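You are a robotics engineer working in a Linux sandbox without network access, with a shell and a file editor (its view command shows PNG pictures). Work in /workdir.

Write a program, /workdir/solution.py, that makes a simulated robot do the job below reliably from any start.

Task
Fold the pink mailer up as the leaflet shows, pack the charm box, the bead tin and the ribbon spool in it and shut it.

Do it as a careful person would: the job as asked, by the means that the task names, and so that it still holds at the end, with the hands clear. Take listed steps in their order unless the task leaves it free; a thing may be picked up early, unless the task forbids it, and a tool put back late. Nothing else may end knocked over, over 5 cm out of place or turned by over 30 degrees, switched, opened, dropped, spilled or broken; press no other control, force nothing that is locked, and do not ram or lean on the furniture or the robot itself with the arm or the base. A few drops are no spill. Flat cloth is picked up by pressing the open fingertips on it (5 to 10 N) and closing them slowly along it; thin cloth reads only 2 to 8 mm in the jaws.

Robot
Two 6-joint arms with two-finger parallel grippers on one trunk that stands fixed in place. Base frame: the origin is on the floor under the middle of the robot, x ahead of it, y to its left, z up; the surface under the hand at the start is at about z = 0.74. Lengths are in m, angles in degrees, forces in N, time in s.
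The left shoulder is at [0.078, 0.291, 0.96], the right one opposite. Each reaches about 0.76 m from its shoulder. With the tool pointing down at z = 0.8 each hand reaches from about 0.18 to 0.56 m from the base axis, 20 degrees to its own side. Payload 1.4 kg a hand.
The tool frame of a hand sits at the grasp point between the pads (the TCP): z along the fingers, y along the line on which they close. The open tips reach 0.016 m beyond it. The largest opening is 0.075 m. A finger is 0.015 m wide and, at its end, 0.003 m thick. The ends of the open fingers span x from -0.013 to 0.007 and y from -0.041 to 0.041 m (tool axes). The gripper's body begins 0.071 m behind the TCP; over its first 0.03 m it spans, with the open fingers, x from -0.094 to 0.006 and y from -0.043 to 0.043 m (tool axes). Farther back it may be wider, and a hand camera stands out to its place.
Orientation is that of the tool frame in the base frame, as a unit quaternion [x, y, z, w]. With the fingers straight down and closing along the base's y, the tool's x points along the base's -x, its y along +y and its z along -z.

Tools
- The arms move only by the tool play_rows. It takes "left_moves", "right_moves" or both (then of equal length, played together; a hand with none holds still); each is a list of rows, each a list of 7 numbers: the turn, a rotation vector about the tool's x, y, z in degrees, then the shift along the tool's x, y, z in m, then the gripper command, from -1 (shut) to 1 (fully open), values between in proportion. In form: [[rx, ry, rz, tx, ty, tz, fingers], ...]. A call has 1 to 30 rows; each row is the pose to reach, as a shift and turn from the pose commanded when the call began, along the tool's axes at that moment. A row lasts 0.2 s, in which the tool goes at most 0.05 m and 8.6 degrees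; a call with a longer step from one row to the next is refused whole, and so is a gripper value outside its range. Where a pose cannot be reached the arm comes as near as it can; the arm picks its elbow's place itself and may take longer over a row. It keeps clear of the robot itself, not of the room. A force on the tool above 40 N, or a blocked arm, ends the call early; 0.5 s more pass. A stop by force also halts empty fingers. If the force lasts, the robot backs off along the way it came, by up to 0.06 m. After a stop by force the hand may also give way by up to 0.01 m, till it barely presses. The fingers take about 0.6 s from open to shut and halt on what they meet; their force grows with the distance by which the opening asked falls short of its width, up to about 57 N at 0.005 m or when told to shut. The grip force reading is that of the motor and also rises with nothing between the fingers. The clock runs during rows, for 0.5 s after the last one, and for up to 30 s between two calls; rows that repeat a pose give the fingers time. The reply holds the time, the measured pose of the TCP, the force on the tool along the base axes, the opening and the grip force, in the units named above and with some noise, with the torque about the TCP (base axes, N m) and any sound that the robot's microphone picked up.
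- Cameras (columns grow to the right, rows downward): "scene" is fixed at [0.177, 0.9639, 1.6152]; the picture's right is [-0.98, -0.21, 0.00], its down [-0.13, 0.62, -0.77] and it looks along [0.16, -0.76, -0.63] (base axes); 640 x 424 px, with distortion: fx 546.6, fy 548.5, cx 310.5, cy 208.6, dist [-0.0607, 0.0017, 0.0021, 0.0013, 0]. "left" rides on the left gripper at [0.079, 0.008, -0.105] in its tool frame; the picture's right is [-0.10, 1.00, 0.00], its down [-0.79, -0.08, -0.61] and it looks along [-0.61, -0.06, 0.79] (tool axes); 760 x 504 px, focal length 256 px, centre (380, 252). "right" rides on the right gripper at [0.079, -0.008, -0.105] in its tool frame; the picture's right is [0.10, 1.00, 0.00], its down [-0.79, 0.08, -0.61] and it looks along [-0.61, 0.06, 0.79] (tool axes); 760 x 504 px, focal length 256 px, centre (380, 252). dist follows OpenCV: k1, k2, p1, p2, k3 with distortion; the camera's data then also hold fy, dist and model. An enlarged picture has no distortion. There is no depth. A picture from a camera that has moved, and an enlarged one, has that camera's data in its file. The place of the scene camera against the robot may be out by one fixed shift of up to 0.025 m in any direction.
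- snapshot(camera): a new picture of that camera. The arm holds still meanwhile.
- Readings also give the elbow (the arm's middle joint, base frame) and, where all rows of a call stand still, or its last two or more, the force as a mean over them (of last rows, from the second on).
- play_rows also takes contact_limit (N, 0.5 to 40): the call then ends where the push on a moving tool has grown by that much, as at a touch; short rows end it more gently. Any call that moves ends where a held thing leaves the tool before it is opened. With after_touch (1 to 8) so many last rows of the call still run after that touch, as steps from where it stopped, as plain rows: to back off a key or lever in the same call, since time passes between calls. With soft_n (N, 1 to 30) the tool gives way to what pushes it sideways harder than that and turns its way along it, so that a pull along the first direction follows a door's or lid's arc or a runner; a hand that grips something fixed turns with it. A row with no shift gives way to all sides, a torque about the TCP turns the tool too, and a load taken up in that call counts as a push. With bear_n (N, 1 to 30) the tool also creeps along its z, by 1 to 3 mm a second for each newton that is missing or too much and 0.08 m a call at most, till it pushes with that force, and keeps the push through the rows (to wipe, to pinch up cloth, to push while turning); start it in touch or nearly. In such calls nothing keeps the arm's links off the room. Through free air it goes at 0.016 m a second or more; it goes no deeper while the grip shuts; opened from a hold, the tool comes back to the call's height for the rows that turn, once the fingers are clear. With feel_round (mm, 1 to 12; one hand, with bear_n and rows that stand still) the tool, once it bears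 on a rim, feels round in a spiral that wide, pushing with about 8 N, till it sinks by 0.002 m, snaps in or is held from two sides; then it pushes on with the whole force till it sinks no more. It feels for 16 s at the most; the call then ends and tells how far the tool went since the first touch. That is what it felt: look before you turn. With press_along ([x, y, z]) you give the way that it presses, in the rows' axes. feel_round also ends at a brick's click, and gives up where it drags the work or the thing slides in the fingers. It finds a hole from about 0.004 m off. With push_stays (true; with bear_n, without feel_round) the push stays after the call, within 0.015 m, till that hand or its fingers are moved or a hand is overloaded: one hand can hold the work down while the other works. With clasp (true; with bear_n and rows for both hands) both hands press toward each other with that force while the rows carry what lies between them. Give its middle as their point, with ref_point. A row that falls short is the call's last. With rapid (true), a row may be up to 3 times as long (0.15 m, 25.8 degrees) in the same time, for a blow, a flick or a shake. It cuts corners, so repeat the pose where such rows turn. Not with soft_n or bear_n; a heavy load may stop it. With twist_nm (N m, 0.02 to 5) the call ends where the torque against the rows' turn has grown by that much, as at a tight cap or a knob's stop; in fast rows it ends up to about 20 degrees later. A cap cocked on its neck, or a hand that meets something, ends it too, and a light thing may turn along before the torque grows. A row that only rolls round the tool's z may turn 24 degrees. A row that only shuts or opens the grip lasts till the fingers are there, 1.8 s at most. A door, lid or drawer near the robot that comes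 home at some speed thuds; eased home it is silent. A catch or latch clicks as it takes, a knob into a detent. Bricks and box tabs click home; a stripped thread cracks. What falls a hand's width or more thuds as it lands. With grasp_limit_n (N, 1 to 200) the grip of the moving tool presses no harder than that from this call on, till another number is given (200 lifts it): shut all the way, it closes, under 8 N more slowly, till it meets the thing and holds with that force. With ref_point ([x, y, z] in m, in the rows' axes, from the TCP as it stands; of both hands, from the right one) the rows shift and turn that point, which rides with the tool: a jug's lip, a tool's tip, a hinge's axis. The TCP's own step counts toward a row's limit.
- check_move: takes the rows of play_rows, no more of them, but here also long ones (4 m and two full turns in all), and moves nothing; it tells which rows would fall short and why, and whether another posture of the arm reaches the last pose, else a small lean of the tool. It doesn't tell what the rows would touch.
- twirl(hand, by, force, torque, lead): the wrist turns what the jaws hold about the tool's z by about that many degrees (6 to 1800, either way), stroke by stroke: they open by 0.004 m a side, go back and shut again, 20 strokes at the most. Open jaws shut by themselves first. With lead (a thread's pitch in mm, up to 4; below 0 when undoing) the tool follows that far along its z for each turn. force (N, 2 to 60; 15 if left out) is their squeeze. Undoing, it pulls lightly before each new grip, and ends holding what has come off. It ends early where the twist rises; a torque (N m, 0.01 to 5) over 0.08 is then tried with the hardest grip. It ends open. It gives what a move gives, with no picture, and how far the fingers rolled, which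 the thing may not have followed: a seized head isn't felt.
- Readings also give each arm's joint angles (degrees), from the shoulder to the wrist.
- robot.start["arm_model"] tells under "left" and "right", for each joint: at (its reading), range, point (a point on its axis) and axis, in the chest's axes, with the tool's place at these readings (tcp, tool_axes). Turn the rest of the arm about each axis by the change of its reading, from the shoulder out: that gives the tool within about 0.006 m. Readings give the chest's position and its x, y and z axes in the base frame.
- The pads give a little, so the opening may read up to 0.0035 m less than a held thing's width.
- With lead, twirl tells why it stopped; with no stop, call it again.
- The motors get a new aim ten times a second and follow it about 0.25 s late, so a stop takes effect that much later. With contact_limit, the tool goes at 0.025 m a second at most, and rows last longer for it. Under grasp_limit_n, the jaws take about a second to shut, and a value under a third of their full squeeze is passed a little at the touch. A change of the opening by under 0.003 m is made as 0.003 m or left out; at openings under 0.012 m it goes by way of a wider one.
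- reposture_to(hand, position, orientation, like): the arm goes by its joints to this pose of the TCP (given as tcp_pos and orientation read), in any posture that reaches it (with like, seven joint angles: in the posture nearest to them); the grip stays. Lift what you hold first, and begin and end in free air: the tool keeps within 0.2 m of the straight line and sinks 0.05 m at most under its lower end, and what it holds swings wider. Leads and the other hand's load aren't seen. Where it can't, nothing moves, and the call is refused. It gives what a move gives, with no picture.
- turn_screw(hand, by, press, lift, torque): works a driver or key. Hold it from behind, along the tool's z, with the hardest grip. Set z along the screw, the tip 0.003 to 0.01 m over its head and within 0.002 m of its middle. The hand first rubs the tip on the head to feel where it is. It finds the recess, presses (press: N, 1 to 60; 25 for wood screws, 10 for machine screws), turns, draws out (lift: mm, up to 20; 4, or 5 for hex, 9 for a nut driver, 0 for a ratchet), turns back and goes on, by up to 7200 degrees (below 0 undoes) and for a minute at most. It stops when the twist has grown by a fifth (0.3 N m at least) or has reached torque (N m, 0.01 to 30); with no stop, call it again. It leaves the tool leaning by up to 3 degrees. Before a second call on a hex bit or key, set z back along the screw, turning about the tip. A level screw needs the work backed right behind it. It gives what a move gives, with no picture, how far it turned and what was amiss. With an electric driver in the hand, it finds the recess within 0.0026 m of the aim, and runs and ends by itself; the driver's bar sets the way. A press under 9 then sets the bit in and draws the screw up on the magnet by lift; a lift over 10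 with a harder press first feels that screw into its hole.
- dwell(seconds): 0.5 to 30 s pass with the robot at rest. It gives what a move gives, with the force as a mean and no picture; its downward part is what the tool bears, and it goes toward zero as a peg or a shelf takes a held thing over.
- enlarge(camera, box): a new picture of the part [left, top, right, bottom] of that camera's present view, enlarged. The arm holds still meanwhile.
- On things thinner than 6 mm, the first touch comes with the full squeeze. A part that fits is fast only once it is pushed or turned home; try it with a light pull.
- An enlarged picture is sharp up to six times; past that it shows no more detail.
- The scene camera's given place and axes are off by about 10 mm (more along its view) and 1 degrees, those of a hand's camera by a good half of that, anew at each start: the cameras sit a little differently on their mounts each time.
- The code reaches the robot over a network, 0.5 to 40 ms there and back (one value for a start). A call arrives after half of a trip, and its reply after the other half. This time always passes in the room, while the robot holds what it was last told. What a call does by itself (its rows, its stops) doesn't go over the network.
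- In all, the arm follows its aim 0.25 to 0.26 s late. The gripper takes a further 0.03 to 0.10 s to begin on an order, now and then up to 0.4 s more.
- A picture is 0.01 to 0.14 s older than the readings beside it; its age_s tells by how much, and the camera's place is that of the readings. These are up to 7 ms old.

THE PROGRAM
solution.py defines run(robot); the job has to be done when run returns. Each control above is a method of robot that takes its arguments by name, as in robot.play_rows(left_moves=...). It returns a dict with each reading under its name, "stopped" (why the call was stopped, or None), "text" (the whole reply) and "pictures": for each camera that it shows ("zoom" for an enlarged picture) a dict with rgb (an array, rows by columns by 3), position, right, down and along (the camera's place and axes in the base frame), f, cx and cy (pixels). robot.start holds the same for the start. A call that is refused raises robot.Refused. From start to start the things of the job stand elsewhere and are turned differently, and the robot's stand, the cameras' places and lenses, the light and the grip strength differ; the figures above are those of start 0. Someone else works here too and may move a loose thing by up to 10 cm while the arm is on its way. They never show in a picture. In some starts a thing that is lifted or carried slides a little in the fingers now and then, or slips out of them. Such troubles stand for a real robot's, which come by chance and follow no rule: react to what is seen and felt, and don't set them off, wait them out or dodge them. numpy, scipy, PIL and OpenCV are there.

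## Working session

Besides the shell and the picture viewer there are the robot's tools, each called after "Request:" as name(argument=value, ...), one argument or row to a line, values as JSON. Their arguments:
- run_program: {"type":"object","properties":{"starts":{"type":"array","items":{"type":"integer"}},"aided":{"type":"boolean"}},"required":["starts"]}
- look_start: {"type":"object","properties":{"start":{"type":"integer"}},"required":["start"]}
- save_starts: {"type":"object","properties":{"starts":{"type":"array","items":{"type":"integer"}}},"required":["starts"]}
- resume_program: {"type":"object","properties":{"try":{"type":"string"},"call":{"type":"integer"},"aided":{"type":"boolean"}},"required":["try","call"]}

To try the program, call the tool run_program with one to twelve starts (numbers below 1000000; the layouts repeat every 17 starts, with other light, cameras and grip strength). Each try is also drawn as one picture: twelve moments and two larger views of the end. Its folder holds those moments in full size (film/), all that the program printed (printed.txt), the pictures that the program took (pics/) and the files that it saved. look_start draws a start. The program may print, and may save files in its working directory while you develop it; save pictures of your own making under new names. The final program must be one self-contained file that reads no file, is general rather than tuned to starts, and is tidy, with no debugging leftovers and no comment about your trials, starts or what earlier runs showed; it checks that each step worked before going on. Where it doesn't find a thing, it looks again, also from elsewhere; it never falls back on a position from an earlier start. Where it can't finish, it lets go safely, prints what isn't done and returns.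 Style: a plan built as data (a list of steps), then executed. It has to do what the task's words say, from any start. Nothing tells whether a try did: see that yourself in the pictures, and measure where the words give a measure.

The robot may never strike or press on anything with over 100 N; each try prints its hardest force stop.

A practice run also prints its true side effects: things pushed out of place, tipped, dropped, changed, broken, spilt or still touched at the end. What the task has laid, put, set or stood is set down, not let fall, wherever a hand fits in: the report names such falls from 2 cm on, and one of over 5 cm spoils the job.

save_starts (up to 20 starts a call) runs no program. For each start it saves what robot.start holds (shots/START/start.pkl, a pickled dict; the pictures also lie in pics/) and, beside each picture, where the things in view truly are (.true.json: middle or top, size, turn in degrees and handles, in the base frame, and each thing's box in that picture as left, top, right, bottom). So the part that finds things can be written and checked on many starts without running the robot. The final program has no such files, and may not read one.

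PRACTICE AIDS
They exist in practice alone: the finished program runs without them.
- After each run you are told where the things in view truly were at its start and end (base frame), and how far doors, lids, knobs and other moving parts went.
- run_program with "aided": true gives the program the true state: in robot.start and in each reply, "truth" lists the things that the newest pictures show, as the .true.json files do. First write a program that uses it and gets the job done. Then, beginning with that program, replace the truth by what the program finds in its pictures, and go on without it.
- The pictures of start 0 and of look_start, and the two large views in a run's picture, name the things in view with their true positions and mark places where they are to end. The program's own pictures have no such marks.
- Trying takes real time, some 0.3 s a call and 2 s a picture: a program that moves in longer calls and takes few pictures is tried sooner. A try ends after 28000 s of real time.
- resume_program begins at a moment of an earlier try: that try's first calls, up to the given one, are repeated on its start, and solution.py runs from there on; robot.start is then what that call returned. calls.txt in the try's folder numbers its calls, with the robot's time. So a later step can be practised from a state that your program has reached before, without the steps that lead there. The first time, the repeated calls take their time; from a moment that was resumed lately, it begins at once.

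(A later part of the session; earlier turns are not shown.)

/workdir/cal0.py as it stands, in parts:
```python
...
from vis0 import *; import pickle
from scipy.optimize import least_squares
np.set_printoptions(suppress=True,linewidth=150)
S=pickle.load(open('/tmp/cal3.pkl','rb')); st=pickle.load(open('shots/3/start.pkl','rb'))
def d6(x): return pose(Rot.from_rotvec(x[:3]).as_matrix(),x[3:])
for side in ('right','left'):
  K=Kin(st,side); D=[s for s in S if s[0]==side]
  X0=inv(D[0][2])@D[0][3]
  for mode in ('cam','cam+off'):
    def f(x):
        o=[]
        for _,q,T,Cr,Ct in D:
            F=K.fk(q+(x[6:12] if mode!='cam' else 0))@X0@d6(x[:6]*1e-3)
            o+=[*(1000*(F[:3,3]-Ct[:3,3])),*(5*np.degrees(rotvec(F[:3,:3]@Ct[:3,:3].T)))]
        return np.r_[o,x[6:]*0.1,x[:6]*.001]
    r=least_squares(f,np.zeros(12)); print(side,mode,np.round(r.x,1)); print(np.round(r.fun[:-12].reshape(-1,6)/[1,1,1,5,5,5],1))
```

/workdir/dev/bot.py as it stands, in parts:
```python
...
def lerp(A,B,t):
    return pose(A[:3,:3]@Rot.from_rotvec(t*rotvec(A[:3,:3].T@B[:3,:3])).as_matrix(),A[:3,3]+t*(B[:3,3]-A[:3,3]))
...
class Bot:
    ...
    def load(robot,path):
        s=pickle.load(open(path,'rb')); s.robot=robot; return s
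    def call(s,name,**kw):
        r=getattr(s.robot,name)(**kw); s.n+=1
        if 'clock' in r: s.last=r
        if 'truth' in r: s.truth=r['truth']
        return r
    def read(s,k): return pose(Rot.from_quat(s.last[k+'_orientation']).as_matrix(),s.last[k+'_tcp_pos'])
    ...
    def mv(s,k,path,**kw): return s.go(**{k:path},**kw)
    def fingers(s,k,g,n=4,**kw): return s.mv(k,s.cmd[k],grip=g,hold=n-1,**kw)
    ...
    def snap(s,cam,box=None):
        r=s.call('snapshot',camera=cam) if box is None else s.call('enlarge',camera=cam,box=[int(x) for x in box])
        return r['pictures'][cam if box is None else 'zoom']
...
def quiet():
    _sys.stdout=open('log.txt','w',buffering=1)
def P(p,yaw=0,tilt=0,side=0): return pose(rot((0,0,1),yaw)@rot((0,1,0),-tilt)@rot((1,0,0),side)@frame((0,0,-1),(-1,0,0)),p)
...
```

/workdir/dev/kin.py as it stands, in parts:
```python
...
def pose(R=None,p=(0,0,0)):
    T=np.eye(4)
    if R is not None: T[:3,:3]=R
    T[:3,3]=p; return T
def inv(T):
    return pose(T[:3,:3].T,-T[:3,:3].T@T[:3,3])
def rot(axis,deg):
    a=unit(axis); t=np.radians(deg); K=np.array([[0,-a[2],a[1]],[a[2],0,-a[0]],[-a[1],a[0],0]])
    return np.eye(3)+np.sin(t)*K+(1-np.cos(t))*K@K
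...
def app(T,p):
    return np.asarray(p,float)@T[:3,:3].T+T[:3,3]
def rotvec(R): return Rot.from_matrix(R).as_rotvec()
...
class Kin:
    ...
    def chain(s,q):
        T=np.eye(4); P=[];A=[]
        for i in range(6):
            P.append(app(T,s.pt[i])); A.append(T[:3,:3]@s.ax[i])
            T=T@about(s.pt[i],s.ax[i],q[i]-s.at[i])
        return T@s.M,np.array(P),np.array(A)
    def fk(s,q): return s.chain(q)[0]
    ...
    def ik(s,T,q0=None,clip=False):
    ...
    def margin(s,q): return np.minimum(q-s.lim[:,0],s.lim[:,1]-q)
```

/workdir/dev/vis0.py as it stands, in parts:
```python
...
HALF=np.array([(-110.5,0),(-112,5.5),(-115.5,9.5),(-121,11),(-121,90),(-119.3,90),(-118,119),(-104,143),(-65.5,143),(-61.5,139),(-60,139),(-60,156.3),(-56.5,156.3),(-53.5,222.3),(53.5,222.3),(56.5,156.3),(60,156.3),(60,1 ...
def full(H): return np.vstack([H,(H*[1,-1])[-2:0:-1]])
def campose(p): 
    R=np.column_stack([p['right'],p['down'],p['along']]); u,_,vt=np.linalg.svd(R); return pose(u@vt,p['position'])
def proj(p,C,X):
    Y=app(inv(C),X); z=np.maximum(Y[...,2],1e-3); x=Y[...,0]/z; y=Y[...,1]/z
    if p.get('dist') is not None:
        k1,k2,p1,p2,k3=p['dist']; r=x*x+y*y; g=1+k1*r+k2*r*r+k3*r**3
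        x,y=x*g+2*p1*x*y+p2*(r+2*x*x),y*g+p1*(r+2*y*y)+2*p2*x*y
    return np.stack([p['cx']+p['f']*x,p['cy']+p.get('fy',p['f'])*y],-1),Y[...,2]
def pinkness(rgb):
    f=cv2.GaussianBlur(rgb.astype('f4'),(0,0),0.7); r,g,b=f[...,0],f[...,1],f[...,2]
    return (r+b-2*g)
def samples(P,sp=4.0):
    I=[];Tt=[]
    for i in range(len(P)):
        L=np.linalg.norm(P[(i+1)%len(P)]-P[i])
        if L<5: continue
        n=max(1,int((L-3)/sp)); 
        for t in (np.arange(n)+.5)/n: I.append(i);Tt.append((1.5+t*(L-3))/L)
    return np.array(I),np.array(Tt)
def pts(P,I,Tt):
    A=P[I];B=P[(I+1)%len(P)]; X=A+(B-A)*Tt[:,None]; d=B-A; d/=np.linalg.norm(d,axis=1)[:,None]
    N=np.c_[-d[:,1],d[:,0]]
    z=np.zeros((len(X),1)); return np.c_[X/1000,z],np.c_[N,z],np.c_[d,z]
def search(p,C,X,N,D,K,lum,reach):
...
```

Request:
run_program(
  starts=[3],
)

```text
start 3: the program ran to its end; ended at 27 s after 30 calls; force stops 0; side effects: none; picture: runs/005_start3/film.png
truly, at the start (base frame, m): pink mailer middle [0.344, -0.135, 0.741], turned -83.0 degrees; charm box middle [0.335, 0.172, 0.752], turned -99.0 degrees; pink mailer inside top [0.348, -0.134, 0.743], turned -83.0 degrees; bead tin middle [0.422, 0.152, 0.752], turned -113.0 degrees; ribbon spool middle [0.51, 0.132, 0.752], turned -88.0 degrees; pink mailer front wall middle [0.255, -0.146, 0.741], turned to 0.0 degrees (shut 90.0, open 0.0); order tray middle [0.422, 0.152, 0.744], turned -103.0 degrees; pink mailer left outer wall middle [0.329, -0.01, 0.741], turned to -0.0 degrees (shut 90.0, open 0.0); pink mailer left front ear middle [0.242, -0.03, 0.741], turned to -0.0 degrees (shut 90.0, open 0.0); pink mailer back wall middle [0.434, -0.123, 0.741], turned to -0.0 degrees (shut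 90.0, open 0.0); pink mailer left inner wall middle [0.321, 0.058, 0.741], turned to 0.0 degrees (shut 90.0, open 0.0); pink mailer right outer wall middle [0.36, -0.259, 0.741], turned to -0.0 degrees (shut 90.0, open 0.0); pink mailer right front ear middle [0.27, -0.261, 0.741], turned to -0.0 degrees (shut 90.0, open 0.0); pink mailer left wall top middle [0.325, 0.024, 0.741], turned to 0.0 degrees (shut 90.0, open 0.0); pink mailer left back ear middle [0.419, -0.008, 0.741], turned to 0.0 degrees (shut 90.0, open 0.0); pink mailer right back ear middle [0.447, -0.239, 0.741], turned to 0.0 degrees (shut 90.0, open 0.0)
truly, at the end (base frame, m): pink mailer middle [0.344, -0.135, 0.741], turned -83.0 degrees; charm box middle [0.335, 0.172, 0.752], turned -99.0 degrees; pink mailer inside top [0.348, -0.134, 0.743], turned -83.0 degrees; bead tin middle [0.422, 0.152, 0.752], turned -113.0 degrees; ribbon spool middle [0.51, 0.132, 0.752], turned -88.0 degrees; pink mailer left outer wall middle [0.329, -0.01, 0.741], turned to -0.0 degrees (shut 90.0, open 0.0); pink mailer left back ear middle [0.419, -0.008, 0.741], turned to 0.0 degrees (shut 90.0, open 0.0); pink mailer left wall top middle [0.325, 0.024, 0.741], turned to 0.0 degrees (shut 90.0, open 0.0); pink mailer left inner wall middle [0.321, 0.058, 0.741], turned to 0.0 degrees (shut 90.0, open 0.0); pink mailer back wall middle [0.434, -0.123, 0.741], turned to -0.0 degrees (shut 90.0, open 0.0); pink mailer left front ear middle [0.242, -0.03, 0.741], turned to -0.0 degrees (shut 90.0, open 0.0); pink mailer front wall middle [0.255, -0.146, 0.741], turned to 0.0 degrees (shut 90.0, open 0.0); pink mailer left lid wing middle [0.51, -0.008, 0.741], turned to 0.0 degrees (shut 90.0, open 0.0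); pink mailer lid middle [0.523, -0.113, 0.741], turned to -0.0 degrees (shut 90.0, open 0.0); pink mailer right inner wall middle [0.368, -0.327, 0.741], turned to 0.0 degrees (shut 90.0, open 0.0); order tray middle [0.422, 0.152, 0.744], turned -103.0 degrees
truly, parts that move: pink mailer front wall turns from 90 (shut) to 0 (open) degrees: 0 at the start, 0 to 0 on the way, 0 at the end; pink mailer left outer wall turns from 90 (shut) to 0 (open) degrees: -0 at the start, -0 to -0 on the way, -0 at the end; pink mailer left front ear turns from 90 (shut) to 0 (open) degrees: -0 at the start, -0 to -0 on the way, -0 at the end; pink mailer back wall turns from 90 (shut) to 0 (open) degrees: -0 at the start, -0 to -0 on the way, -0 at the end; pink mailer left inner wall turns from 90 (shut) to 0 (open) degrees: 0 at the start, 0 to 0 on the way, 0 at the end; pink mailer right outer wall turns from 90 (shut) to 0 (open) degrees: -0 at the start, -0 to -0 on the way, -0 at the end; pink mailer right front ear turns from 90 (shut) to 0 (open) degrees: -0 at the start, -0 to -0 on the way, -0 at the end; pink mailer left wall top turns from 90 (shut) to 0 (open) degrees: 0 at the start, 0 to 0 on the way, 0 at the end
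```

```bash
cd /workdir; ls runs/005_start3/pics/*.png | tr '\n' ' '; python3 - <<'EOF'
import pickle,numpy as np,cv2
S=pickle.load(open('runs/005_start3/shots.pkl','rb'))
g=lambda im:(255*(im/255.)**0.55).astype('u1')[...,::-1]
sc=[g(s[3]['rgb']) for s in S if s[0]=='scene']
z=[cv2.resize(g(s[4]['rgb']),(640,sc[0].shape[0])) for s in S if s[0]=='right']
cv2.imwrite('/tmp/a.png',np.vstack([np.hstack(sc[:2]),np.hstack(sc[2:]),np.hstack([z[0],z[2]])]))
print([s[1] for s in S])
EOF
```

```text
runs/005_start3/pics/000_left.png runs/005_start3/pics/000_right.png runs/005_start3/pics/000_scene.png runs/005_start3/pics/004_right.png runs/005_start3/pics/005_zoom.png runs/005_start3/pics/008_right.png runs/005_start3/pics/009_zoom.png runs/005_start3/pics/011_right.png runs/005_start3/pics/012_zoom.png runs/005_start3/pics/014_zoom.png runs/005_start3/pics/017_zoom.png runs/005_start3/pics/019_zoom.png runs/005_start3/pics/021_zoom.png runs/005_start3/pics/026_left.png runs/005_start3/pics/027_zoom.png runs/005_start3/pics/030_left.png runs/005_start3/pics/031_zoom.png runs/005_start3/pics/033_left.png runs/005_start3/pics/034_zoom.png [0.075, 0.0381, 0.0, 0.0381, 0.0381, 0.0381, 0.0381, 0.075, 0.0381, 0.0]
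```

View /tmp/a.png

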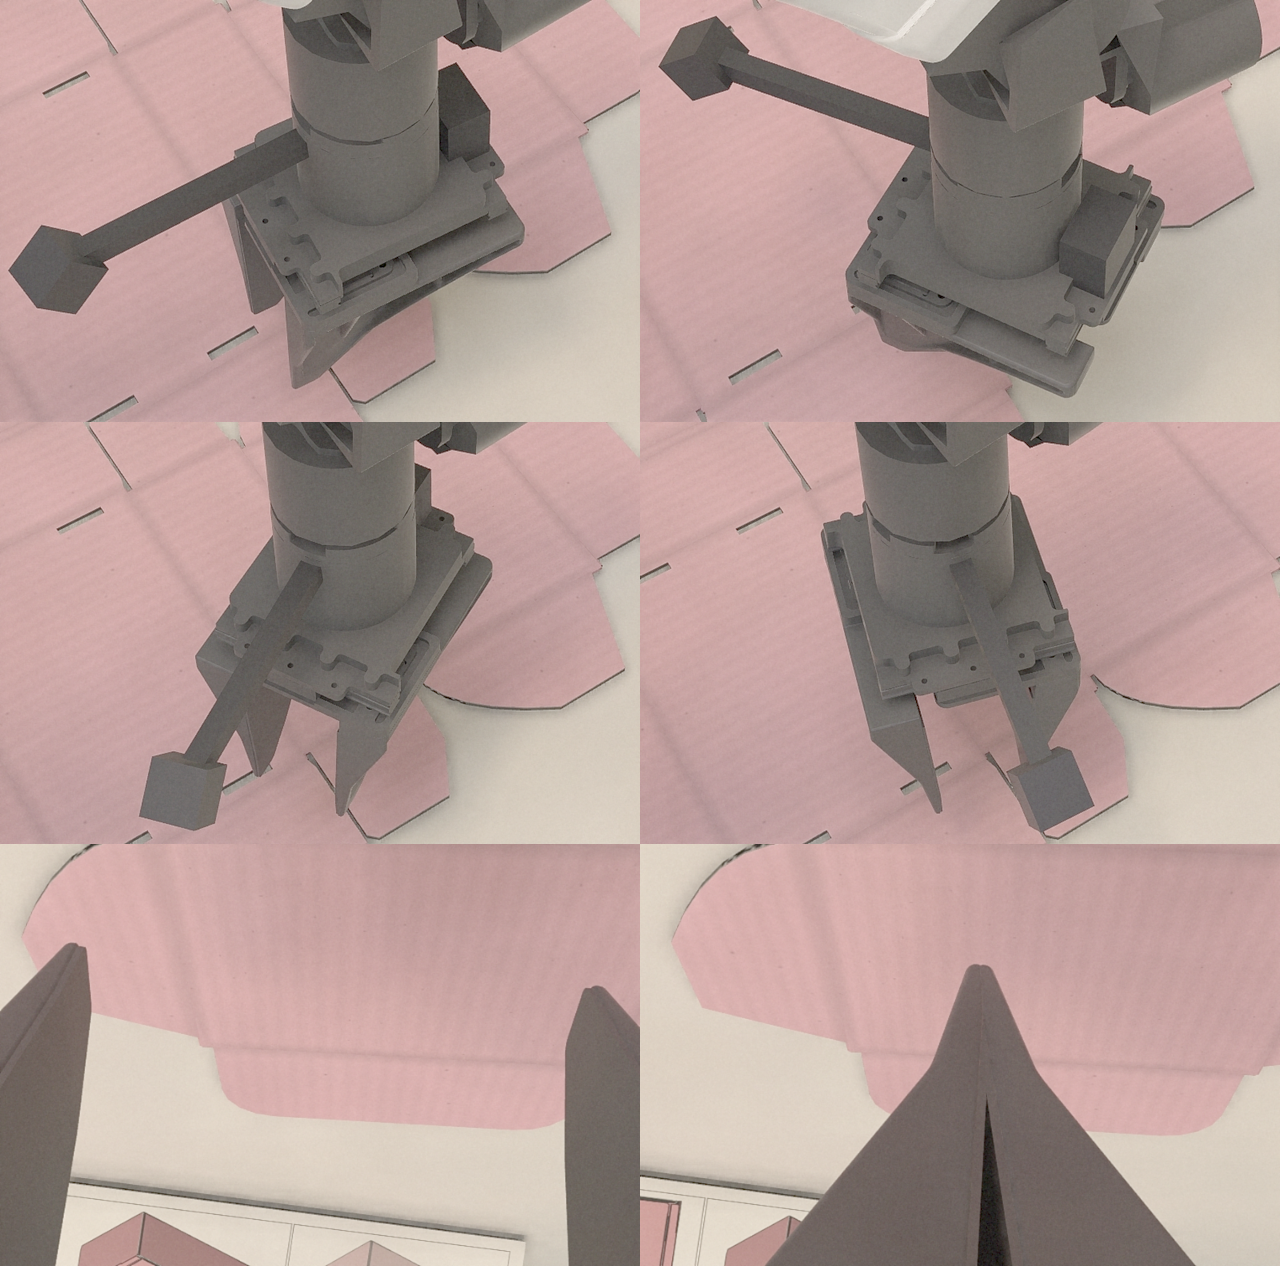

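```bash
cd /workdir; python3 - <<'EOF'
import re
s=open('dev/vis0.py').read()
s=re.sub(r"HALF=np.array\(.*\n","HALF=np.array([(-110,0),(-111.5,5.4),(-115.3,9.3),(-120.8,10.8),(-120.8,90),(-118.7,90),(-116.8,118.5),(-103,143.4),(-65.4,143.4),(-61.4,139),(-59.8,139),(-59.8,156.3),(-55.9,156.3),(-52.8,222.3),(52.8,222.3),(55.9,156.3),(59.8,156.3),(59.8,139),(61.4,139),(65.4,143.4),(103,143.4),(116.8,118.5),(118.7,90),(120.8,90),(122.5,82),(127.2,96.8),(137.6,110.4),(153.2,123.5),(171.4,134.7),(209.4,134.7),(227.6,82.3),(234.8,82.3),(234.8,76.8),(272.2,76.6),(280.8,73.3),(288.3,65.6),(291,56.8),(291,0)],float)\n",s)
s+='''
from scipy.optimize import least_squares
def d6(x): return pose(Rot.from_rotvec(x[:3]).as_matrix(),x[3:])
def fitflat(p,C,reaches=(40,30,20,12,6,4,3)):
    K=pinkness(p['rgb']); L=p['rgb'].mean(2); Pp=full(HALF); I,Tt=samples(Pp); X,N,D=pts(Pp,I,Tt)
    for reach in reaches:
        ok,e,n=search(p,C,X,N,D,K,L,reach)
        r=least_squares(lambda x:np.r_[((proj(p,C@d6(x),X[ok])[0]-e[ok])*n[ok]).sum(1),x*30],np.zeros(6),loss='cauchy',f_scale=reach/5)
        C=C@d6(r.x)
    return C,int(ok.sum()),float(np.median(np.abs(r.fun)))
def tips(z):
    g=cv2.GaussianBlur(z['rgb'].astype('f4').mean(2),(0,0),1.0); th=0.5*(np.percentile(g,5)+np.percentile(g,70))
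    n,lab=cv2.connectedComponents((g<th).astype('u1')); m=np.isin(lab,[l for l in np.unique(lab[-1]) if l and (lab==l).sum()>3000])
    out=[];w=m.shape[1]//2
    for h,o in ((m[:,:w],0),(m[:,w:],w)):
        ys,xs=np.nonzero(h); top=ys<ys.min()+z['f']*0.006
        out.append(((xs[top].mean()+o-z['cx'])/z['f'],(ys.min()-z['cy'])/z['f']))
    return np.array(out)
'''
open('dev/vis0.py','w').write(s)
EOF
cat > solution.py <<'EOF'
import sys; sys.path.insert(0,'/workdir/dev')
from bot import *
from vis0 import *
def run(robot):
    quiet()
    b=Bot(robot); rng=np.random.default_rng(1)
    shots=[]; tp={}
    m=[t for t in b.truth if t['name']=='pink mailer'][0]; c=np.array(m['centre'])
    b.mv('left',P((0.3,0.3,0.98)))
    for k in ('right','left'):
        b.mv(k,P((0.40,-0.15,0.86),0,25) if k=='right' else P((0.36,-0.05,0.86),-50,25))
        tp[k]=[]
        for g in (0,1):
            b.fingers(k,g); z=b.snap(k,(270,160,490,300)); tp[k].append((b.last[k+'_gripper_width'],z))
        n=0
        while n<26:
            p=c+[rng.uniform(-.12,.15),rng.uniform(-.18,.18),rng.uniform(0.07,0.16)]
            T=P(p,rng.uniform(-90,90),rng.uniform(-15,35),rng.uniform(-40,40))
            q,e=b.kin[k].ik(T,b.q(k))
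            if e>1e-3 or b.kin[k].margin(q).min()<8 or app(T,(0.08,0,-0.105))[0]<0.21 or app(T,(-0.04,0,-0.2))[0]<0.2: continue
            cam=app(T,(0.079,0,-0.105)); d=T[:3,:3]@[-0.4,0,0.9]; hit=cam+d*(0.74-cam[2])/d[2]
            if np.linalg.norm(hit-c-[0.04,0,0])>0.13: continue
            b.mv(k,T); b.call('dwell',seconds=0.5)
            shots.append((k,b.q(k),b.read(k),b.snap(k),b.kin[k].ik(b.cmd[k],b.q(k))[0])); n+=1
            if n%8==0:
                for sg in (1,-1):
                    b.mv(k,[b.kin[k].fk(q+sg*np.array([4,4,-4,5,5,5])),T]); b.call('dwell',seconds=0.5)
                    shots.append((k,b.q(k),b.read(k),b.snap(k),q))
        b.mv(k,P((0.3,-0.4 if k=='right' else 0.3,0.95)))
    pickle.dump((m,shots,tp,robot.start),open('shots.pkl','wb'))
EOF
```

```text
(no output)
```

Request:
run_program(
  starts=[3,10],
  aided=true,
)

```text
start 3: the program ran to its end; ended at 216 s after 205 calls; force stops 0; side effects: none; picture: runs/006_start3/film.png
truly, at the start (base frame, m): pink mailer middle [0.344, -0.135, 0.741], turned -83.0 degrees; charm box middle [0.335, 0.172, 0.752], turned -99.0 degrees; pink mailer inside top [0.348, -0.134, 0.743], turned -83.0 degrees; bead tin middle [0.422, 0.152, 0.752], turned -113.0 degrees; ribbon spool middle [0.51, 0.132, 0.752], turned -88.0 degrees; pink mailer front wall middle [0.255, -0.146, 0.741], turned to 0.0 degrees (shut 90.0, open 0.0); order tray middle [0.422, 0.152, 0.744], turned -103.0 degrees; pink mailer left outer wall middle [0.329, -0.01, 0.741], turned to -0.0 degrees (shut 90.0, open 0.0); pink mailer left front ear middle [0.242, -0.03, 0.741], turned to -0.0 degrees (shut 90.0, open 0.0); pink mailer back wall middle [0.434, -0.123, 0.741],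 turned to -0.0 degrees (shut 90.0, open 0.0); pink mailer left inner wall middle [0.321, 0.058, 0.741], turned to 0.0 degrees (shut 90.0, open 0.0); pink mailer right outer wall middle [0.36, -0.259, 0.741], turned to -0.0 degrees (shut 90.0, open 0.0); pink mailer right front ear middle [0.27, -0.261, 0.741], turned to -0.0 degrees (shut 90.0, open 0.0); pink mailer left wall top middle [0.325, 0.024, 0.741], turned to 0.0 degrees (shut 90.0, open 0.0); pink mailer left back ear middle [0.419, -0.008, 0.741], turned to 0.0 degrees (shut 90.0, open 0.0); pink mailer right back ear middle [0.447, -0.239, 0.741], turned to 0.0 degrees (shut 90.0, open 0.0)
truly, at the end (base frame, m): pink mailer middle [0.344, -0.135, 0.741], turned -83.0 degrees; charm box middle [0.335, 0.172, 0.752], turned -99.0 degrees; pink mailer inside top [0.348, -0.134, 0.743], turned -83.0 degrees; bead tin middle [0.422, 0.152, 0.752], turned -113.0 degrees; ribbon spool middle [0.51, 0.132, 0.752], turned -88.0 degrees; pink mailer right inner wall middle [0.368, -0.327, 0.741], turned to 0.0 degrees (shut 90.0, open 0.0); pink mailer right wall top middle [0.364, -0.293, 0.741], turned to 0.0 degrees (shut 90.0, open 0.0); pink mailer right front ear middle [0.27, -0.261, 0.741], turned to -0.0 degrees (shut 90.0, open 0.0); pink mailer right outer wall middle [0.36, -0.259, 0.741], turned to -0.0 degrees (shut 90.0, open 0.0); order tray middle [0.422, 0.152, 0.744], turned -103.0 degrees; pink mailer right back ear middle [0.447, -0.239, 0.741], turned to 0.0 degrees (shut 90.0, open 0.0); pink mailer left inner wall middle [0.321, 0.058, 0.741], turned to 0.0 degrees (shut 90.0, open 0.0); pink mailer front wall middle [0.255, -0.146, 0.741], turned to 0.0 degrees (shut 90.0, open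 0.0); pink mailer left wall top middle [0.325, 0.024, 0.741], turned to 0.0 degrees (shut 90.0, open 0.0); heart block middle [0.51, -0.585, 0.756], turned -82.0 degrees; pink mailer right lid wing middle [0.536, -0.217, 0.741], turned to 0.0 degrees (shut 90.0, open 0.0)
truly, parts that move: pink mailer front wall turns from 90 (shut) to 0 (open) degrees: 0 at the start, 0 to 0 on the way, 0 at the end; pink mailer left outer wall turns from 90 (shut) to 0 (open) degrees: -0 at the start, -0 to -0 on the way, -0 at the end; pink mailer left front ear turns from 90 (shut) to 0 (open) degrees: -0 at the start, -0 to -0 on the way, -0 at the end; pink mailer back wall turns from 90 (shut) to 0 (open) degrees: -0 at the start, -0 to -0 on the way, -0 at the end; pink mailer left inner wall turns from 90 (shut) to 0 (open) degrees: 0 at the start, 0 to 0 on the way, 0 at the end; pink mailer right outer wall turns from 90 (shut) to 0 (open) degrees: -0 at the start, -0 to -0 on the way, -0 at the end; pink mailer right front ear turns from 90 (shut) to 0 (open) degrees: -0 at the start, -0 to -0 on the way, -0 at the end; pink mailer left wall top turns from 90 (shut) to 0 (open) degrees: 0 at the start, 0 to 0 on the way, 0 at the end

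start 10: the program ran to its end; ended at 222 s after 205 calls; force stops 0; side effects: none; picture: runs/006_start10/film.png
truly, at the start (base frame, m): pink mailer middle [0.352, -0.097, 0.741], turned -107.0 degrees; charm box middle [0.452, 0.19, 0.752], turned 87.0 degrees; pink mailer inside top [0.356, -0.098, 0.743], turned -107.0 degrees; bead tin middle [0.363, 0.201, 0.752], turned 73.0 degrees; ribbon spool middle [0.274, 0.212, 0.752], turned 98.0 degrees; order tray middle [0.363, 0.201, 0.744], turned 83.0 degrees; pink mailer left inner wall middle [0.408, 0.089, 0.741], turned to 0.0 degrees (shut 90.0, open 0.0); pink mailer left wall top middle [0.398, 0.056, 0.741], turned to 0.0 degrees (shut 90.0, open 0.0); pink mailer left front ear middle [0.3, 0.04, 0.741], turned to -0.0 degrees (shut 90.0, open 0.0); pink mailer left outer wall middle [0.388, 0.023, 0.741], turned to -0.0 degrees (shut 90.0, open 0.0); pink mailer front wall middle [0.266, -0.071, 0.741], turned to 0.0 degrees (shut 90.0, open 0.0); pink mailer right front ear middle [0.234, -0.183, 0.741], turned to -0.0 degrees (shut 90.0, open 0.0); pink mailer right outer wall middle [0.317, -0.217, 0.741], turned to -0.0 degrees (shut 90.0, open 0.0); pink mailer left back ear middle [0.471, -0.011, 0.741], turned to 0.0 degrees (shut 90.0, open 0.0); pink mailer right wall top middle [0.307, -0.25, 0.741], turned to 0.0 degrees (shut 90.0, open 0.0); pink mailer back wall middle [0.439, -0.123, 0.741], turned to -0.0 degrees (shut 90.0, open 0.0)
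truly, at the end (base frame, m): pink mailer middle [0.352, -0.097, 0.741], turned -107.0 degrees; charm box middle [0.452, 0.19, 0.752], turned 87.0 degrees; pink mailer inside top [0.356, -0.098, 0.743], turned -107.0 degrees; bead tin middle [0.363, 0.201, 0.752], turned 73.0 degrees; ribbon spool middle [0.274, 0.212, 0.752], turned 98.0 degrees; order tray middle [0.363, 0.201, 0.744], turned 83.0 degrees; pink mailer right inner wall middle [0.297, -0.283, 0.741], turned to 0.0 degrees (shut 90.0, open 0.0); pink mailer right wall top middle [0.307, -0.25, 0.741], turned to 0.0 degrees (shut 90.0, open 0.0); pink mailer right outer wall middle [0.317, -0.217, 0.741], turned to -0.0 degrees (shut 90.0, open 0.0); pink mailer right back ear middle [0.404, -0.234, 0.741], turned to 0.0 degrees (shut 90.0, open 0.0); pink mailer right front ear middle [0.234, -0.183, 0.741], turned to -0.0 degrees (shut 90.0, open 0.0); pink mailer left inner wall middle [0.408, 0.089, 0.741], turned to 0.0 degrees (shut 90.0, open 0.0); heart block middle [0.51, -0.535, 0.756], turned -82.0 degrees; pink mailer right lid wing middle [0.495, -0.249, 0.741], turned to 0.0 degrees (shut 90.0, open 0.0); pink mailer left front ear middle [0.3, 0.04, 0.741], turned to -0.0 degrees (shut 90.0, open 0.0); pink mailer left wall top middle [0.398, 0.056, 0.741], turned to 0.0 degrees (shut 90.0, open 0.0)
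truly, parts that move: pink mailer left inner wall turns from 90 (shut) to 0 (open) degrees: 0 at the start, 0 to 0 on the way, 0 at the end; pink mailer left wall top turns from 90 (shut) to 0 (open) degrees: 0 at the start, 0 to 0 on the way, 0 at the end; pink mailer left front ear turns from 90 (shut) to 0 (open) degrees: -0 at the start, -0 to -0 on the way, -0 at the end; pink mailer left outer wall turns from 90 (shut) to 0 (open) degrees: -0 at the start, -0 to -0 on the way, -0 at the end; pink mailer front wall turns from 90 (shut) to 0 (open) degrees: 0 at the start, 0 to 0 on the way, 0 at the end; pink mailer right front ear turns from 90 (shut) to 0 (open) degrees: -0 at the start, -0 to -0 on the way, -0 at the end; pink mailer right outer wall turns from 90 (shut) to 0 (open) degrees: -0 at the start, -0 to -0 on the way, -0 at the end; pink mailer left back ear turns from 90 (shut) to 0 (open) degrees: 0 at the start, 0 to 0 on the way, 0 at the end
```

```bash
cd /workdir; cat > cal1.py <<'EOF'
import sys; sys.path.insert(0,'dev')
from vis0 import *; import pickle,os
np.set_printoptions(suppress=True,linewidth=170)
def prep(run):
    m,S,tp,st=pickle.load(open(f'runs/{run}/shots.pkl','rb'))
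    T={t['name']:t for t in st['truth']}; c=np.array(m['centre']); d=np.array(T['pink mailer left outer wall']['centre'])-np.array(T.get('pink mailer right outer wall',m)['centre'])
    M=pose(rot((0,0,1),np.degrees(np.arctan2(d[1],d[0]))-90),(c[0],c[1],0.743)); out=[]
    for k,q,R,p,qc in S:
        C,n,r=fitflat(p,inv(M)@campose(p),(50,50,40,30,20,12,6,4,3))
        out.append((k,q,R,campose(p),M@C,n,r,qc))
    st.pop('pictures')
    pickle.dump((out,{k:[(w,tips(z)) for w,z in v] for k,v in tp.items()},st),open(f'/tmp/{run}.pkl','wb'))
for run in ('006_start3','006_start10'):
    if not os.path.exists(f'/tmp/{run}.pkl'): prep(run)
    S,tp,st=pickle.load(open(f'/tmp/{run}.pkl','rb'))
    for side in ('right','left'):
        K=Kin(st,side); D=[s for s in S if s[0]==side and s[5]>120 and s[6]<0.3]
        X0=inv(D[0][2])@D[0][3]
        qs=[K.ik(s[2],s[1])[0] for s in D]
        def res(x):
            o=[]
            for s,q in zip(D,qs):
                F=K.fk(q+x[6:12])@X0@d6(x[:6]*1e-3)
                o.append([*(1000*(s[4][:3,3]-F[:3,3])),*(np.degrees(rotvec(s[4][:3,:3]@F[:3,:3].T)))])
            return np.array(o)
        r=least_squares(lambda x:np.r_[(res(x)*[1,1,1,5,5,5]).ravel(),x[6:]*.3,x[:6]*.01],np.zeros(12),loss='soft_l1')
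        print(run,side,len(D),np.round(r.x,1),'rms',np.round(np.sqrt((res(r.x)**2).mean(0)),2))
        if run=='006_start3':
          for s,q in zip(D,qs):
            qt=K.ik(s[4]@inv(X0@d6(r.x[:6]*1e-3)),q)[0]
            if side=='right': print(np.round(q).astype(int),np.round(qt-q,1),np.round(s[7]-q,1))
EOF
time python3 cal1.py
```

```text
006_start3 right 30 [  4.9  17.4 -15.4  -4.7   5.3  22.8   0.4   0.6  -1.7   2.3   1.4  -0.5] rms [1.85 2.56 1.05 0.23 0.17 0.15]
[41 43 80 68 89 48] [-0.2  0.9 -2.4  2.6  1.9 -0.9] [ 0.3  1.3 -1.4  0.9 -0.5  0.4]
[ -4  34  92  75  60 -64] [ 0.6  1.1 -2.4  2.3  1.  -0.6] [-0.3  0.7 -0.6  0.6 -0.6 -0.7]
[  3  16 109  44  70   2] [ 0.4  0.3 -1.2  2.3  1.4 -0.3] [ 0.3 -0.4  0.1 -0.2  0.4  0.2]
[ -6 -17 140  44  64 -67] [ 0.8  0.9 -1.   1.4  1.1 -0. ] [-0.2 -0.6  0.7  0.2 -0.3 -0.3]
[ 51  24  99  62  95 -32] [-0.2  0.7 -1.6  2.   1.8 -0.8] [-0.1  0.1 -0.3  0.4  0.3 -0. ]
[ 0 30 99 58 89 88] [ 0.9  0.6 -1.8  2.3  1.  -0.2] [-0.2 -0.8  0.5 -0.6 -0.5  0.3]
[ 52  36  93  42 118   5] [ 0.   0.4 -1.   2.1  1.6 -0.7] [ 0.3  0.7  0.4 -0.3  0.4 -0.5]
[ 34  40  89  51 111 -40] [ 0.7  0.6 -1.8  2.5  1.5 -0.2] [ 0.1  0.7 -0.5  0.5 -0.4 -0.4]
[ 34  43  88  51 111 -41] [ 0.7  0.6 -1.8  2.6  1.4 -0.2] [-0.2 -1.4  0.7 -0.1 -0.4  0.2]
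[ 34  40  89  50 111 -41] [ 0.4  0.7 -2.   2.7  1.4 -0.3] [ 0.3  0.7 -0.8  0.8  0.2  0.5]
[41 35 97 47 94 51] [-0.3  0.5 -1.6  2.6  1.7 -1. ] [ 0.1 -0.6  0.3 -0.3 -0.4  0.2]
[ 10  25 105  52  71 -71] [ 0.5  0.7 -1.8  2.5  1.2 -0.5] [-0.1 -0.4  0.2 -0.4  0.5 -0.4]
[  9  40  73  77  88 -51] [ 0.9  1.3 -3.   2.7  1.  -0.2] [-0.1  0.9 -0.8  0.5  0.4  0.5]
[ -8  31  88  60  57 -68] [ 0.7  0.8 -1.5  2.3  1.  -0.3] [-0.1 -0.7  0.4 -0.2 -0.5 -0.2]
[ 45  20 115  31  98 -43] [-0.1  0.2 -0.9  2.2  1.5 -1. ] [-0.1  0.8 -1.1  0.   0.5 -0.1]
[  8  22 102  52  90  58] [ 0.8  0.6 -1.6  2.4  1.2 -0.2] [-0.2 -0.3 -0.   0.1 -0.6  0.5]
[ 23  36  86  57  89 -13] [ 0.2  0.6 -1.9  2.5  1.4 -0.5] [ 0.2  0.9 -0.6  0.3  0.2 -0.7]
[ 24  38  85  57  89 -14] [ 0.6  0.8 -2.1  2.6  1.5 -0.4] [-0.1 -1.   0.2  0.  -0.3 -0.2]
[ 23  36  86  57  89 -14] [ 0.3  0.7 -2.   2.6  1.4 -0.5] [ 0.4  1.1 -0.9  0.5  0.3  0.2]
[ 19  13 120  55  90  80] [ 0.5  0.8 -1.9  2.1  1.4 -0.6] [-0.3 -0.6  0.8 -0.7 -0.6  0.2]
[ 53  34  88  55 126  48] [ 0.2  0.3 -0.8  1.8  1.6 -0.7] [ 0.2  0.7 -0.4 -0.5  0.4 -0.7]
[ 22   1 128  37 104  53] [ 0.5  0.4 -1.1  2.1  1.3 -0.3] [ 0.8 -0.5  0.1  0.8  0.6 -0.2]
[ 52  32 100  48 126  39] [ 0.   0.2 -0.8  1.7  1.6 -0.7] [ 0.1  1.1 -1.2  0.7  0.3 -0.3]
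[ 56  40  83  58 127  62] [ 0.   0.1 -0.6  1.6  1.5 -1. ] [ 0.3  1.  -1.   0.6  0.3  0.4]
[ 26  36  79  66 106  52] [ 0.8  0.8 -2.   2.5  1.4 -0.2] [-0.1  0.5 -0.2  0.1 -0.5 -0.2]
[13 42 70 74 97 63] [ 0.9  1.2 -2.8  2.8  1.3 -0.2] [-0.2  0.7 -0.5  0.3 -0.3  0.3]
[13 44 70 74 97 64] [ 0.8  1.2 -2.8  2.7  1.1 -0.2] [-0.1 -0.7 -0.4  0.2 -0.4 -0.2]
[12 42 71 73 96 63] [ 0.5  1.1 -2.7  2.7  1.2 -0.2] [ 0.3  1.2 -0.9  0.7  0.2  0.5]
[ 10  27 101  59  84  33] [ 0.8  0.9 -2.3  2.5  1.4 -0.3] [-0.2 -0.6  0.5 -0.3 -0.5 -0.5]
[ 17  -8 141  20  77 -56] [ 0.3  0.3 -0.8  2.   1.1 -0.7] [-0.3 -0.3  0.   0.  -0.7 -0.5]
006_start3 left 32 [-1.4 -8.3  4.1 -1.9 -1.9 -7.1  0.2  1.  -0.8  1.4  1.7 -0.2] rms [1.3  1.45 0.89 0.16 0.11 0.2 ]
006_start10 right 32 [-5.5 18.3 -0.3  3.9 -3.8  3.2 -0.2  1.3 -2.   2.9  1.6 -0.2] rms [1.96 3.22 1.56 0.15 0.19 0.16]
006_start10 left 32 [-1.2 -3.2 15.2  2.1 -1.4  1.  -0.4  0.5 -0.1  0.8  0.2 -0.3] rms [1.35 1.35 1.04 0.11 0.12 0.21]
real	0m13.529s
user	0m13.511s
sys	0m0.176s
```

```bash
cd /workdir; cat > cal2.py <<'EOF'
import sys; sys.path.insert(0,'dev')
from vis0 import *; import pickle,os
np.set_printoptions(suppress=True,linewidth=170)
def grav(K,q):
    T,P,A=K.chain(q)
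    ms=[(1.4,(P[1]+P[2])/2,2),(1.0,(P[2]+P[3])/2,3),(0.45,(P[3]+P[4])/2,4),(0.4,app(T,(-.044,0,-.15)),5),(0.7,app(T,(-.035,0,-.085)),6)]
    return np.array([sum(np.cross(c-P[j],[0,0,-9.8*m])@A[j] for m,c,n in ms if j<n) for j in range(6)])
for run in ('006_start3','006_start10'):
    S,tp,st=pickle.load(open(f'/tmp/{run}.pkl','rb'))
    for side in ('right','left'):
        K=Kin(st,side); D=[s for s in S if s[0]==side and s[5]>120 and s[6]<0.3]
        X0=inv(D[0][2])@D[0][3]
        qs=[K.ik(s[2],s[1])[0] for s in D]; G=[grav(K,q) for q in qs]; qm=np.mean(qs,0); Gm=np.mean(G,0)
        tip=app(inv(X0),(0,0,.016))
        for name,on in (('off',[1,0,0,0,0]),('grav',[1,1,0,0,0]),('grav+base',[1,1,0,1,0]),('grav+gain',[1,1,1,0,0]),('grav+base+lash',[1,1,0,1,1]),('all',[1,1,1,1,1])):
            def res(x):
                o=[]
                for s,q,g in zip(D,qs,G):
                    F=d6(on[3]*x[24:30]*1e-3)@K.fk(q+x[6:12]+on[1]*x[12:18]*g+on[2]*x[18:24]*(q-qm)/57+on[4]*x[30:36]*np.clip((s[7]-q)/.2,-1,1))@X0@d6(x[:6]*1e-3)
                    o.append([*(1000*(app(s[4],tip)-app(F,tip))),*(np.degrees(rotvec(s[4][:3,:3]@F[:3,:3].T)))])
                return np.array(o)
            r=least_squares(lambda x:np.r_[(res(x)*[1,1,1,5,5,5]).ravel(),x[6:12]*.3,x[12:18],x[18:24],x[24:30]*.1,x[30:]*2,x[:6]*.01],np.zeros(36),loss='soft_l1',max_nfev=12)
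            print(run[4:],side,f'{name:15s}','rms',np.round(np.sqrt((res(r.x)**2).mean(0)),2))
            if name in('all',): print('    ',*np.round(r.x,2).reshape(-1,6),sep=' ')
        print('   tips',[(w,np.round(t,4).ravel()) for w,t in tp[side]])
EOF
time python3 cal2.py
```

```text
start3 right off             rms [2.3  5.53 2.12 0.27 0.24 0.19]
start3 right grav            rms [1.93 4.2  1.35 0.22 0.18 0.16]
start3 right grav+base       rms [2.24 5.13 1.11 0.27 0.26 0.19]
start3 right grav+gain       rms [1.04 2.06 1.1  0.27 0.24 0.34]
start3 right grav+base+lash  rms [ 6.18 11.92  3.98  0.29  0.23  0.17]
start3 right all             rms [0.6  1.71 0.58 0.3  0.2  0.21]
     [ 0.59  1.24  1.   -1.75 10.42 14.06] [ 0.12  0.98  0.19  0.21  1.28 -2.01] [ 0.   -0.06  0.09  0.22  0.13 -0.21] [-0.7  -0.39 -0.54  0.11  0.58 -0.03] [-1.09  2.13  0.81  2.4   1.31 -0.9 ] [-0.16 -0.03  0.02 -0.08 -0.04  0.03]
   tips [(0.0381, array([-0.1467, -0.191 ,  0.1896, -0.1639])), (0.075, array([-0.3026, -0.2046,  0.3353, -0.1515]))]
start3 left off             rms [1.44 1.56 0.95 0.16 0.11 0.2 ]
start3 left grav            rms [1.28 1.35 0.89 0.13 0.08 0.2 ]
start3 left grav+base       rms [1.15 0.91 0.43 0.1  0.07 0.15]
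start3 left grav+gain       rms [0.98 0.81 0.88 0.11 0.09 0.2 ]
start3 left grav+base+lash  rms [0.64 0.54 0.26 0.07 0.07 0.06]
start3 left all             rms [0.44 0.36 0.24 0.06 0.07 0.07]
     [-2.24 -5.82  0.2  -1.58 -0.87 -8.66] [ 0.12  1.22 -1.03  1.03  1.12 -0.07] [ 0.   -0.02  0.16  0.4   0.06 -0.25] [-0.53  0.05 -0.15  0.   -0.35 -0.03] [  1.09 -15.01  -2.7   16.05  -0.46  -3.28] [-0.15 -0.05 -0.   -0.02 -0.01 -0.05]
   tips [(0.0381, array([-0.1248, -0.078 ,  0.1503, -0.1017])), (0.075, array([-0.2621, -0.0678,  0.2773, -0.113 ]))]
start10 right off             rms [2.13 3.41 1.52 0.16 0.19 0.16]
start10 right grav            rms [1.55 3.34 1.69 0.2  0.13 0.16]
start10 right grav+base       rms [1.03 1.28 0.47 0.13 0.16 0.15]
start10 right grav+gain       rms [1.39 2.21 1.68 0.19 0.14 0.22]
start10 right grav+base+lash  rms [0.94 0.96 1.12 0.17 0.3  0.12]
start10 right all             rms [0.62 0.64 0.78 0.13 0.11 0.08]
     [-5.66  9.24  6.32  5.32 -0.81 -0.87] [ 0.12  0.21  0.46  1.32  1.38 -0.4 ] [-0.   -0.09  0.16  0.28  1.09 -0.36] [-0.12  0.42 -0.69 -0.77  0.6  -0.02] [-5.23  0.87  2.53  8.89 -2.38 -3.33] [-0.17 -0.01 -0.01 -0.01  0.01 -0.05]
   tips [(0.0381, array([-0.1957, -0.1221,  0.0977, -0.0995])), (0.0751, array([-0.3309, -0.1323,  0.2252, -0.0893]))]
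start10 left off             rms [1.37 1.53 1.1  0.12 0.12 0.21]
start10 left grav            rms [1.33 1.41 1.03 0.11 0.1  0.21]
start10 left grav+base       rms [1.09 1.   0.44 0.09 0.08 0.17]
start10 left grav+gain       rms [1.1  0.88 1.01 0.12 0.09 0.21]
start10 left grav+base+lash  rms [0.7  0.7  0.52 0.09 0.08 0.11]
start10 left all             rms [0.55 0.48 0.51 0.09 0.07 0.11]
     [-1.67  5.42  4.14  1.18 -0.24 -0.49] [-0.47  0.7  -0.59  0.39 -0.26 -0.93] [ 0.   -0.03  0.23 -0.13  0.09 -0.41] [-0.42 -0.05 -0.44 -0.48 -0.17 -0.05] [ 4.52 -6.25 -1.86  6.98  2.9  -1.92] [-0.18 -0.04  0.02 -0.01 -0.   -0.07]
   tips [(0.0381, array([-0.1559, -0.087 ,  0.1346, -0.113 ])), (0.0751, array([-0.2555, -0.0972,  0.2679, -0.1243]))]
real	0m58.523s
user	0m58.646s
sys	0m0.052s
```

```bash
cd /workdir; python3 - <<'EOF'
import sys; sys.path.insert(0,'dev')
from vis0 import *; import pickle
o=[]
for run in ('006_start3','006_start10'):
    m,S,tp,st=pickle.load(open(f'runs/{run}/shots.pkl','rb'))
    row=[]
    for k in tp:
        for w,z in tp[k]:
            im=z['rgb'][...,::-1].copy()
            for t in tips(z): cv2.circle(im,(int(z['cx']+z['f']*t[0]),int(z['cy']+z['f']*t[1])),3,(0,255,0),-1)
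            row.append(cv2.resize(im,(380,252),interpolation=cv2.INTER_AREA))
    o.append(np.hstack(row))
cv2.imwrite('/tmp/a.png',np.vstack(o))
EOF
```

```text
(no output)
```

View /tmp/a.png

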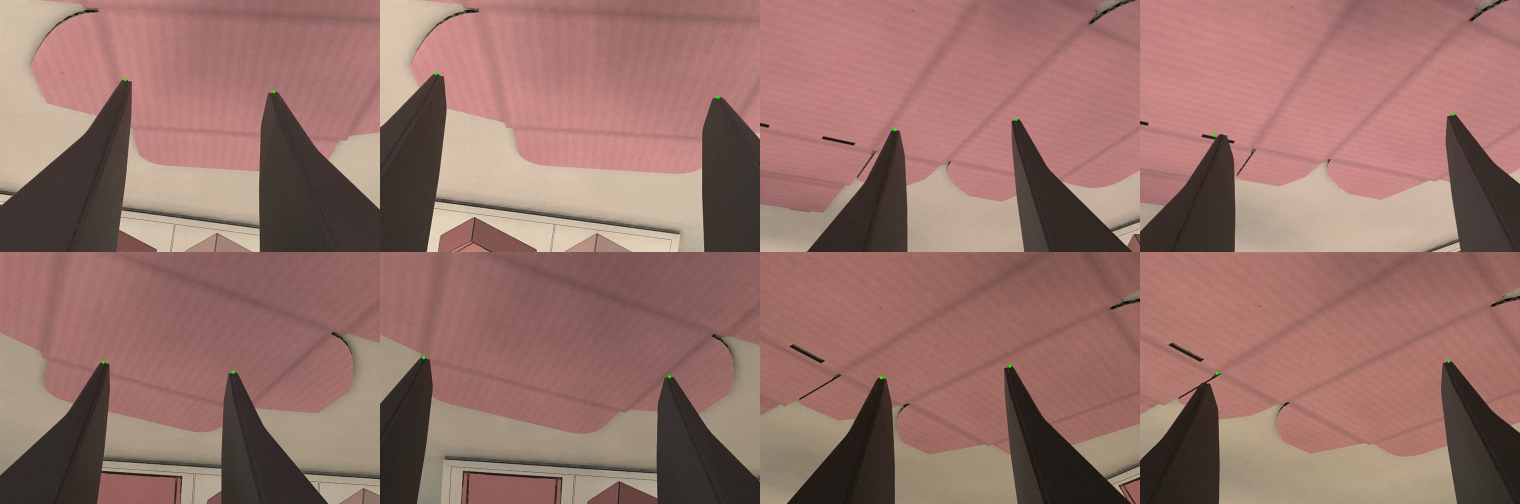

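```bash
cd /workdir; cat > fr.py <<'EOF'
import sys; sys.path.insert(0,'dev')
from vis0 import *; import pickle,os
exec(open('cal2.py').read().split('for run in')[0].split('np.set_print')[1].split('\n',1)[1])
np.set_printoptions(suppress=True,linewidth=170)
for run in ('006_start3','006_start10'):
    S,tp,st=pickle.load(open(f'/tmp/{run}.pkl','rb'))
    for side in ('right','left'):
        K=Kin(st,side); D=[s for s in S if s[0]==side]
        E=[];Sg=[];G=[]
        for a,b in zip(D,D[1:]):
            if np.abs(a[7]-b[7]).max()<1: continue
            Ta,Tb=K.fk(a[7]),K.fk(b[7]); 
            from bot import lerp
            dq=b[7]-K.ik(lerp(Ta,Tb,0.93),b[7])[0]
            E.append(b[7]-K.ik(b[2],b[1])[0]); Sg.append(np.clip(dq/0.5,-1,1)); G.append(grav(K,b[1]))
        E,Sg,G=map(np.array,(E,Sg,G)); o=[]
        for j in range(6):
            A=np.c_[Sg[:,j],np.ones(len(E))]; c=np.linalg.lstsq(A,E[:,j],rcond=None)[0]
            o.append(f'{c[0]:.2f}{c[1]:+.2f}({np.std(E[:,j]-A@c):.2f})')
        print(run[4:],side,*o)
for i in range(17):
    d=pickle.load(open(f'shots/{i}/start.pkl','rb')); print(i,d['left_tcp_pos'],d['right_tcp_pos'],d['left_orientation'][:2],d['right_orientation'][:2],d['pictures']['left']['f'],d['pictures']['scene']['position'],d['chest position'])
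EOF
python3 fr.py
```

```text
start3 right 0.19+0.01(0.18) 0.64+0.07(0.27) 0.50-0.16(0.27) 0.37+0.02(0.24) 0.45-0.04(0.14) 0.33-0.09(0.19)
start3 left 0.22-0.02(0.11) 1.01-0.04(0.41) 0.71-0.28(0.41) 0.53+0.07(0.34) 0.58+0.11(0.21) 0.33-0.06(0.17)
start10 right 0.24-0.02(0.12) 0.73+0.03(0.32) 0.60-0.21(0.27) 0.43+0.03(0.21) 0.43+0.01(0.18) 0.47+0.01(0.19)
start10 left 0.21-0.07(0.11) 0.83-0.11(0.40) 0.48-0.09(0.35) 0.65-0.20(0.27) 0.46-0.01(0.23) 0.49-0.09(0.18)
0 [0.2951, 0.1583, 0.9812] [0.2658, -0.0579, 0.9936] [0.002, 1.0] [-0.003, 1.0] 256.1 [0.177  0.9639 1.6152] [-0.0, -0.0001, 0.96]
1 [0.3152, 0.1053, 0.9524] [0.318, -0.2332, 1.0207] [0.003, 1.0] [-0.001, 1.0] 256.1 [ 0.163  -0.7057  1.4402] [0.0, -0.0002, 0.9602]
2 [0.2754, 0.1862, 1.0087] [0.3248, -0.0762, 0.9523] [0.002, 1.0] [-0.003, 1.0] 256.1 [0.2063 0.7083 1.338 ] [-0.0001, -0.0001, 0.9601]
3 [0.3478, 0.1883, 0.9522] [0.313, -0.1172, 0.9521] [0.001, 1.0] [-0.002, 1.0] 256.1 [ 0.2798 -0.6407  1.5369] [0.0001, -0.0001, 0.9599]
4 [0.2949, 0.4127, 0.9517] [0.3169, -0.2339, 0.9863] [0.0, 1.0] [-0.001, 1.0] 256.1 [0.2271 0.4125 1.6828] [-0.0001, -0.0001, 0.9599]
5 [0.281, 0.4392, 0.9774] [0.3447, -0.2356, 0.9518] [-0.003, 1.0] [0.0, 1.0] 256.1 [0.103  0.5085 1.6024] [-0.0002, 0.0001, 0.9599]
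6 [0.3466, 0.1868, 0.9522] [0.3116, -0.1176, 0.9522] [0.0, 1.0] [-0.001, 1.0] 256.1 [ 0.0925 -0.6244  1.4428] [0.0, 0.0, 0.9601]
7 [0.3474, 0.1857, 0.9525] [0.2568, -0.0881, 0.9985] [0.001, 1.0] [-0.003, 1.0] 256.1 [ 0.2123 -0.4805  1.5926] [-0.0, -0.0001, 0.96]
8 [0.32, 0.2295, 0.9941] [0.2677, -0.0589, 0.9516] [0.0, 1.0] [-0.003, 1.0] 256.1 [0.1045 0.6384 1.3837] [0.0002, 0.0002, 0.96]
9 [0.3568, 0.1675, 0.952] [0.3117, -0.1169, 0.9932] [0.001, 1.0] [-0.003, 1.0] 256.1 [ 0.1406 -0.4938  1.5699] [0.0001, -0.0001, 0.96]
10 [0.3542, 0.1751, 0.9521] [0.2599, -0.0868, 1.0115] [0.003, 1.0] [-0.002, 1.0] 256.1 [ 0.2081 -0.6976  1.3497] [0.0, 0.0, 0.96]
11 [0.3552, 0.1713, 0.9529] [0.316, -0.1006, 0.9518] [0.001, 1.0] [-0.003, 1.0] 256.1 [ 0.2113 -0.6454  1.5228] [0.0, 0.0001, 0.9599]
12 [0.262, 0.4663, 1.0132] [0.3553, -0.1707, 0.9518] [-0.001, 1.0] [0.0, 1.0] 256.1 [ 0.4741 -0.7845  1.3946] [-0.0, 0.0002, 0.9601]
13 [0.2921, 0.1636, 0.9906] [0.2662, -0.0595, 0.972] [0.002, 1.0] [-0.003, 1.0] 256.1 [0.269  0.5782 1.5178] [-0.0001, 0.0002, 0.9601]
14 [0.2947, 0.1556, 1.011] [0.3126, -0.1138, 0.9528] [0.001, 1.0] [-0.003, 1.0] 256.1 [-0.0283 -0.9277  1.6263] [-0.0, 0.0, 0.9598]
15 [0.2869, 0.4257, 0.988] [0.3224, -0.2275, 0.9926] [-0.002, 1.0] [0.0, 1.0] 256.1 [0.0875 0.4348 1.6341] [0.0, 0.0001, 0.96]
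16 [0.2528, 0.1015, 1.0073] [0.3084, -0.1248, 0.952] [0.001, 1.0] [-0.003, 1.0] 256.1 [ 0.2435 -0.6479  1.5185] [0.0001, -0.0, 0.9602]
```

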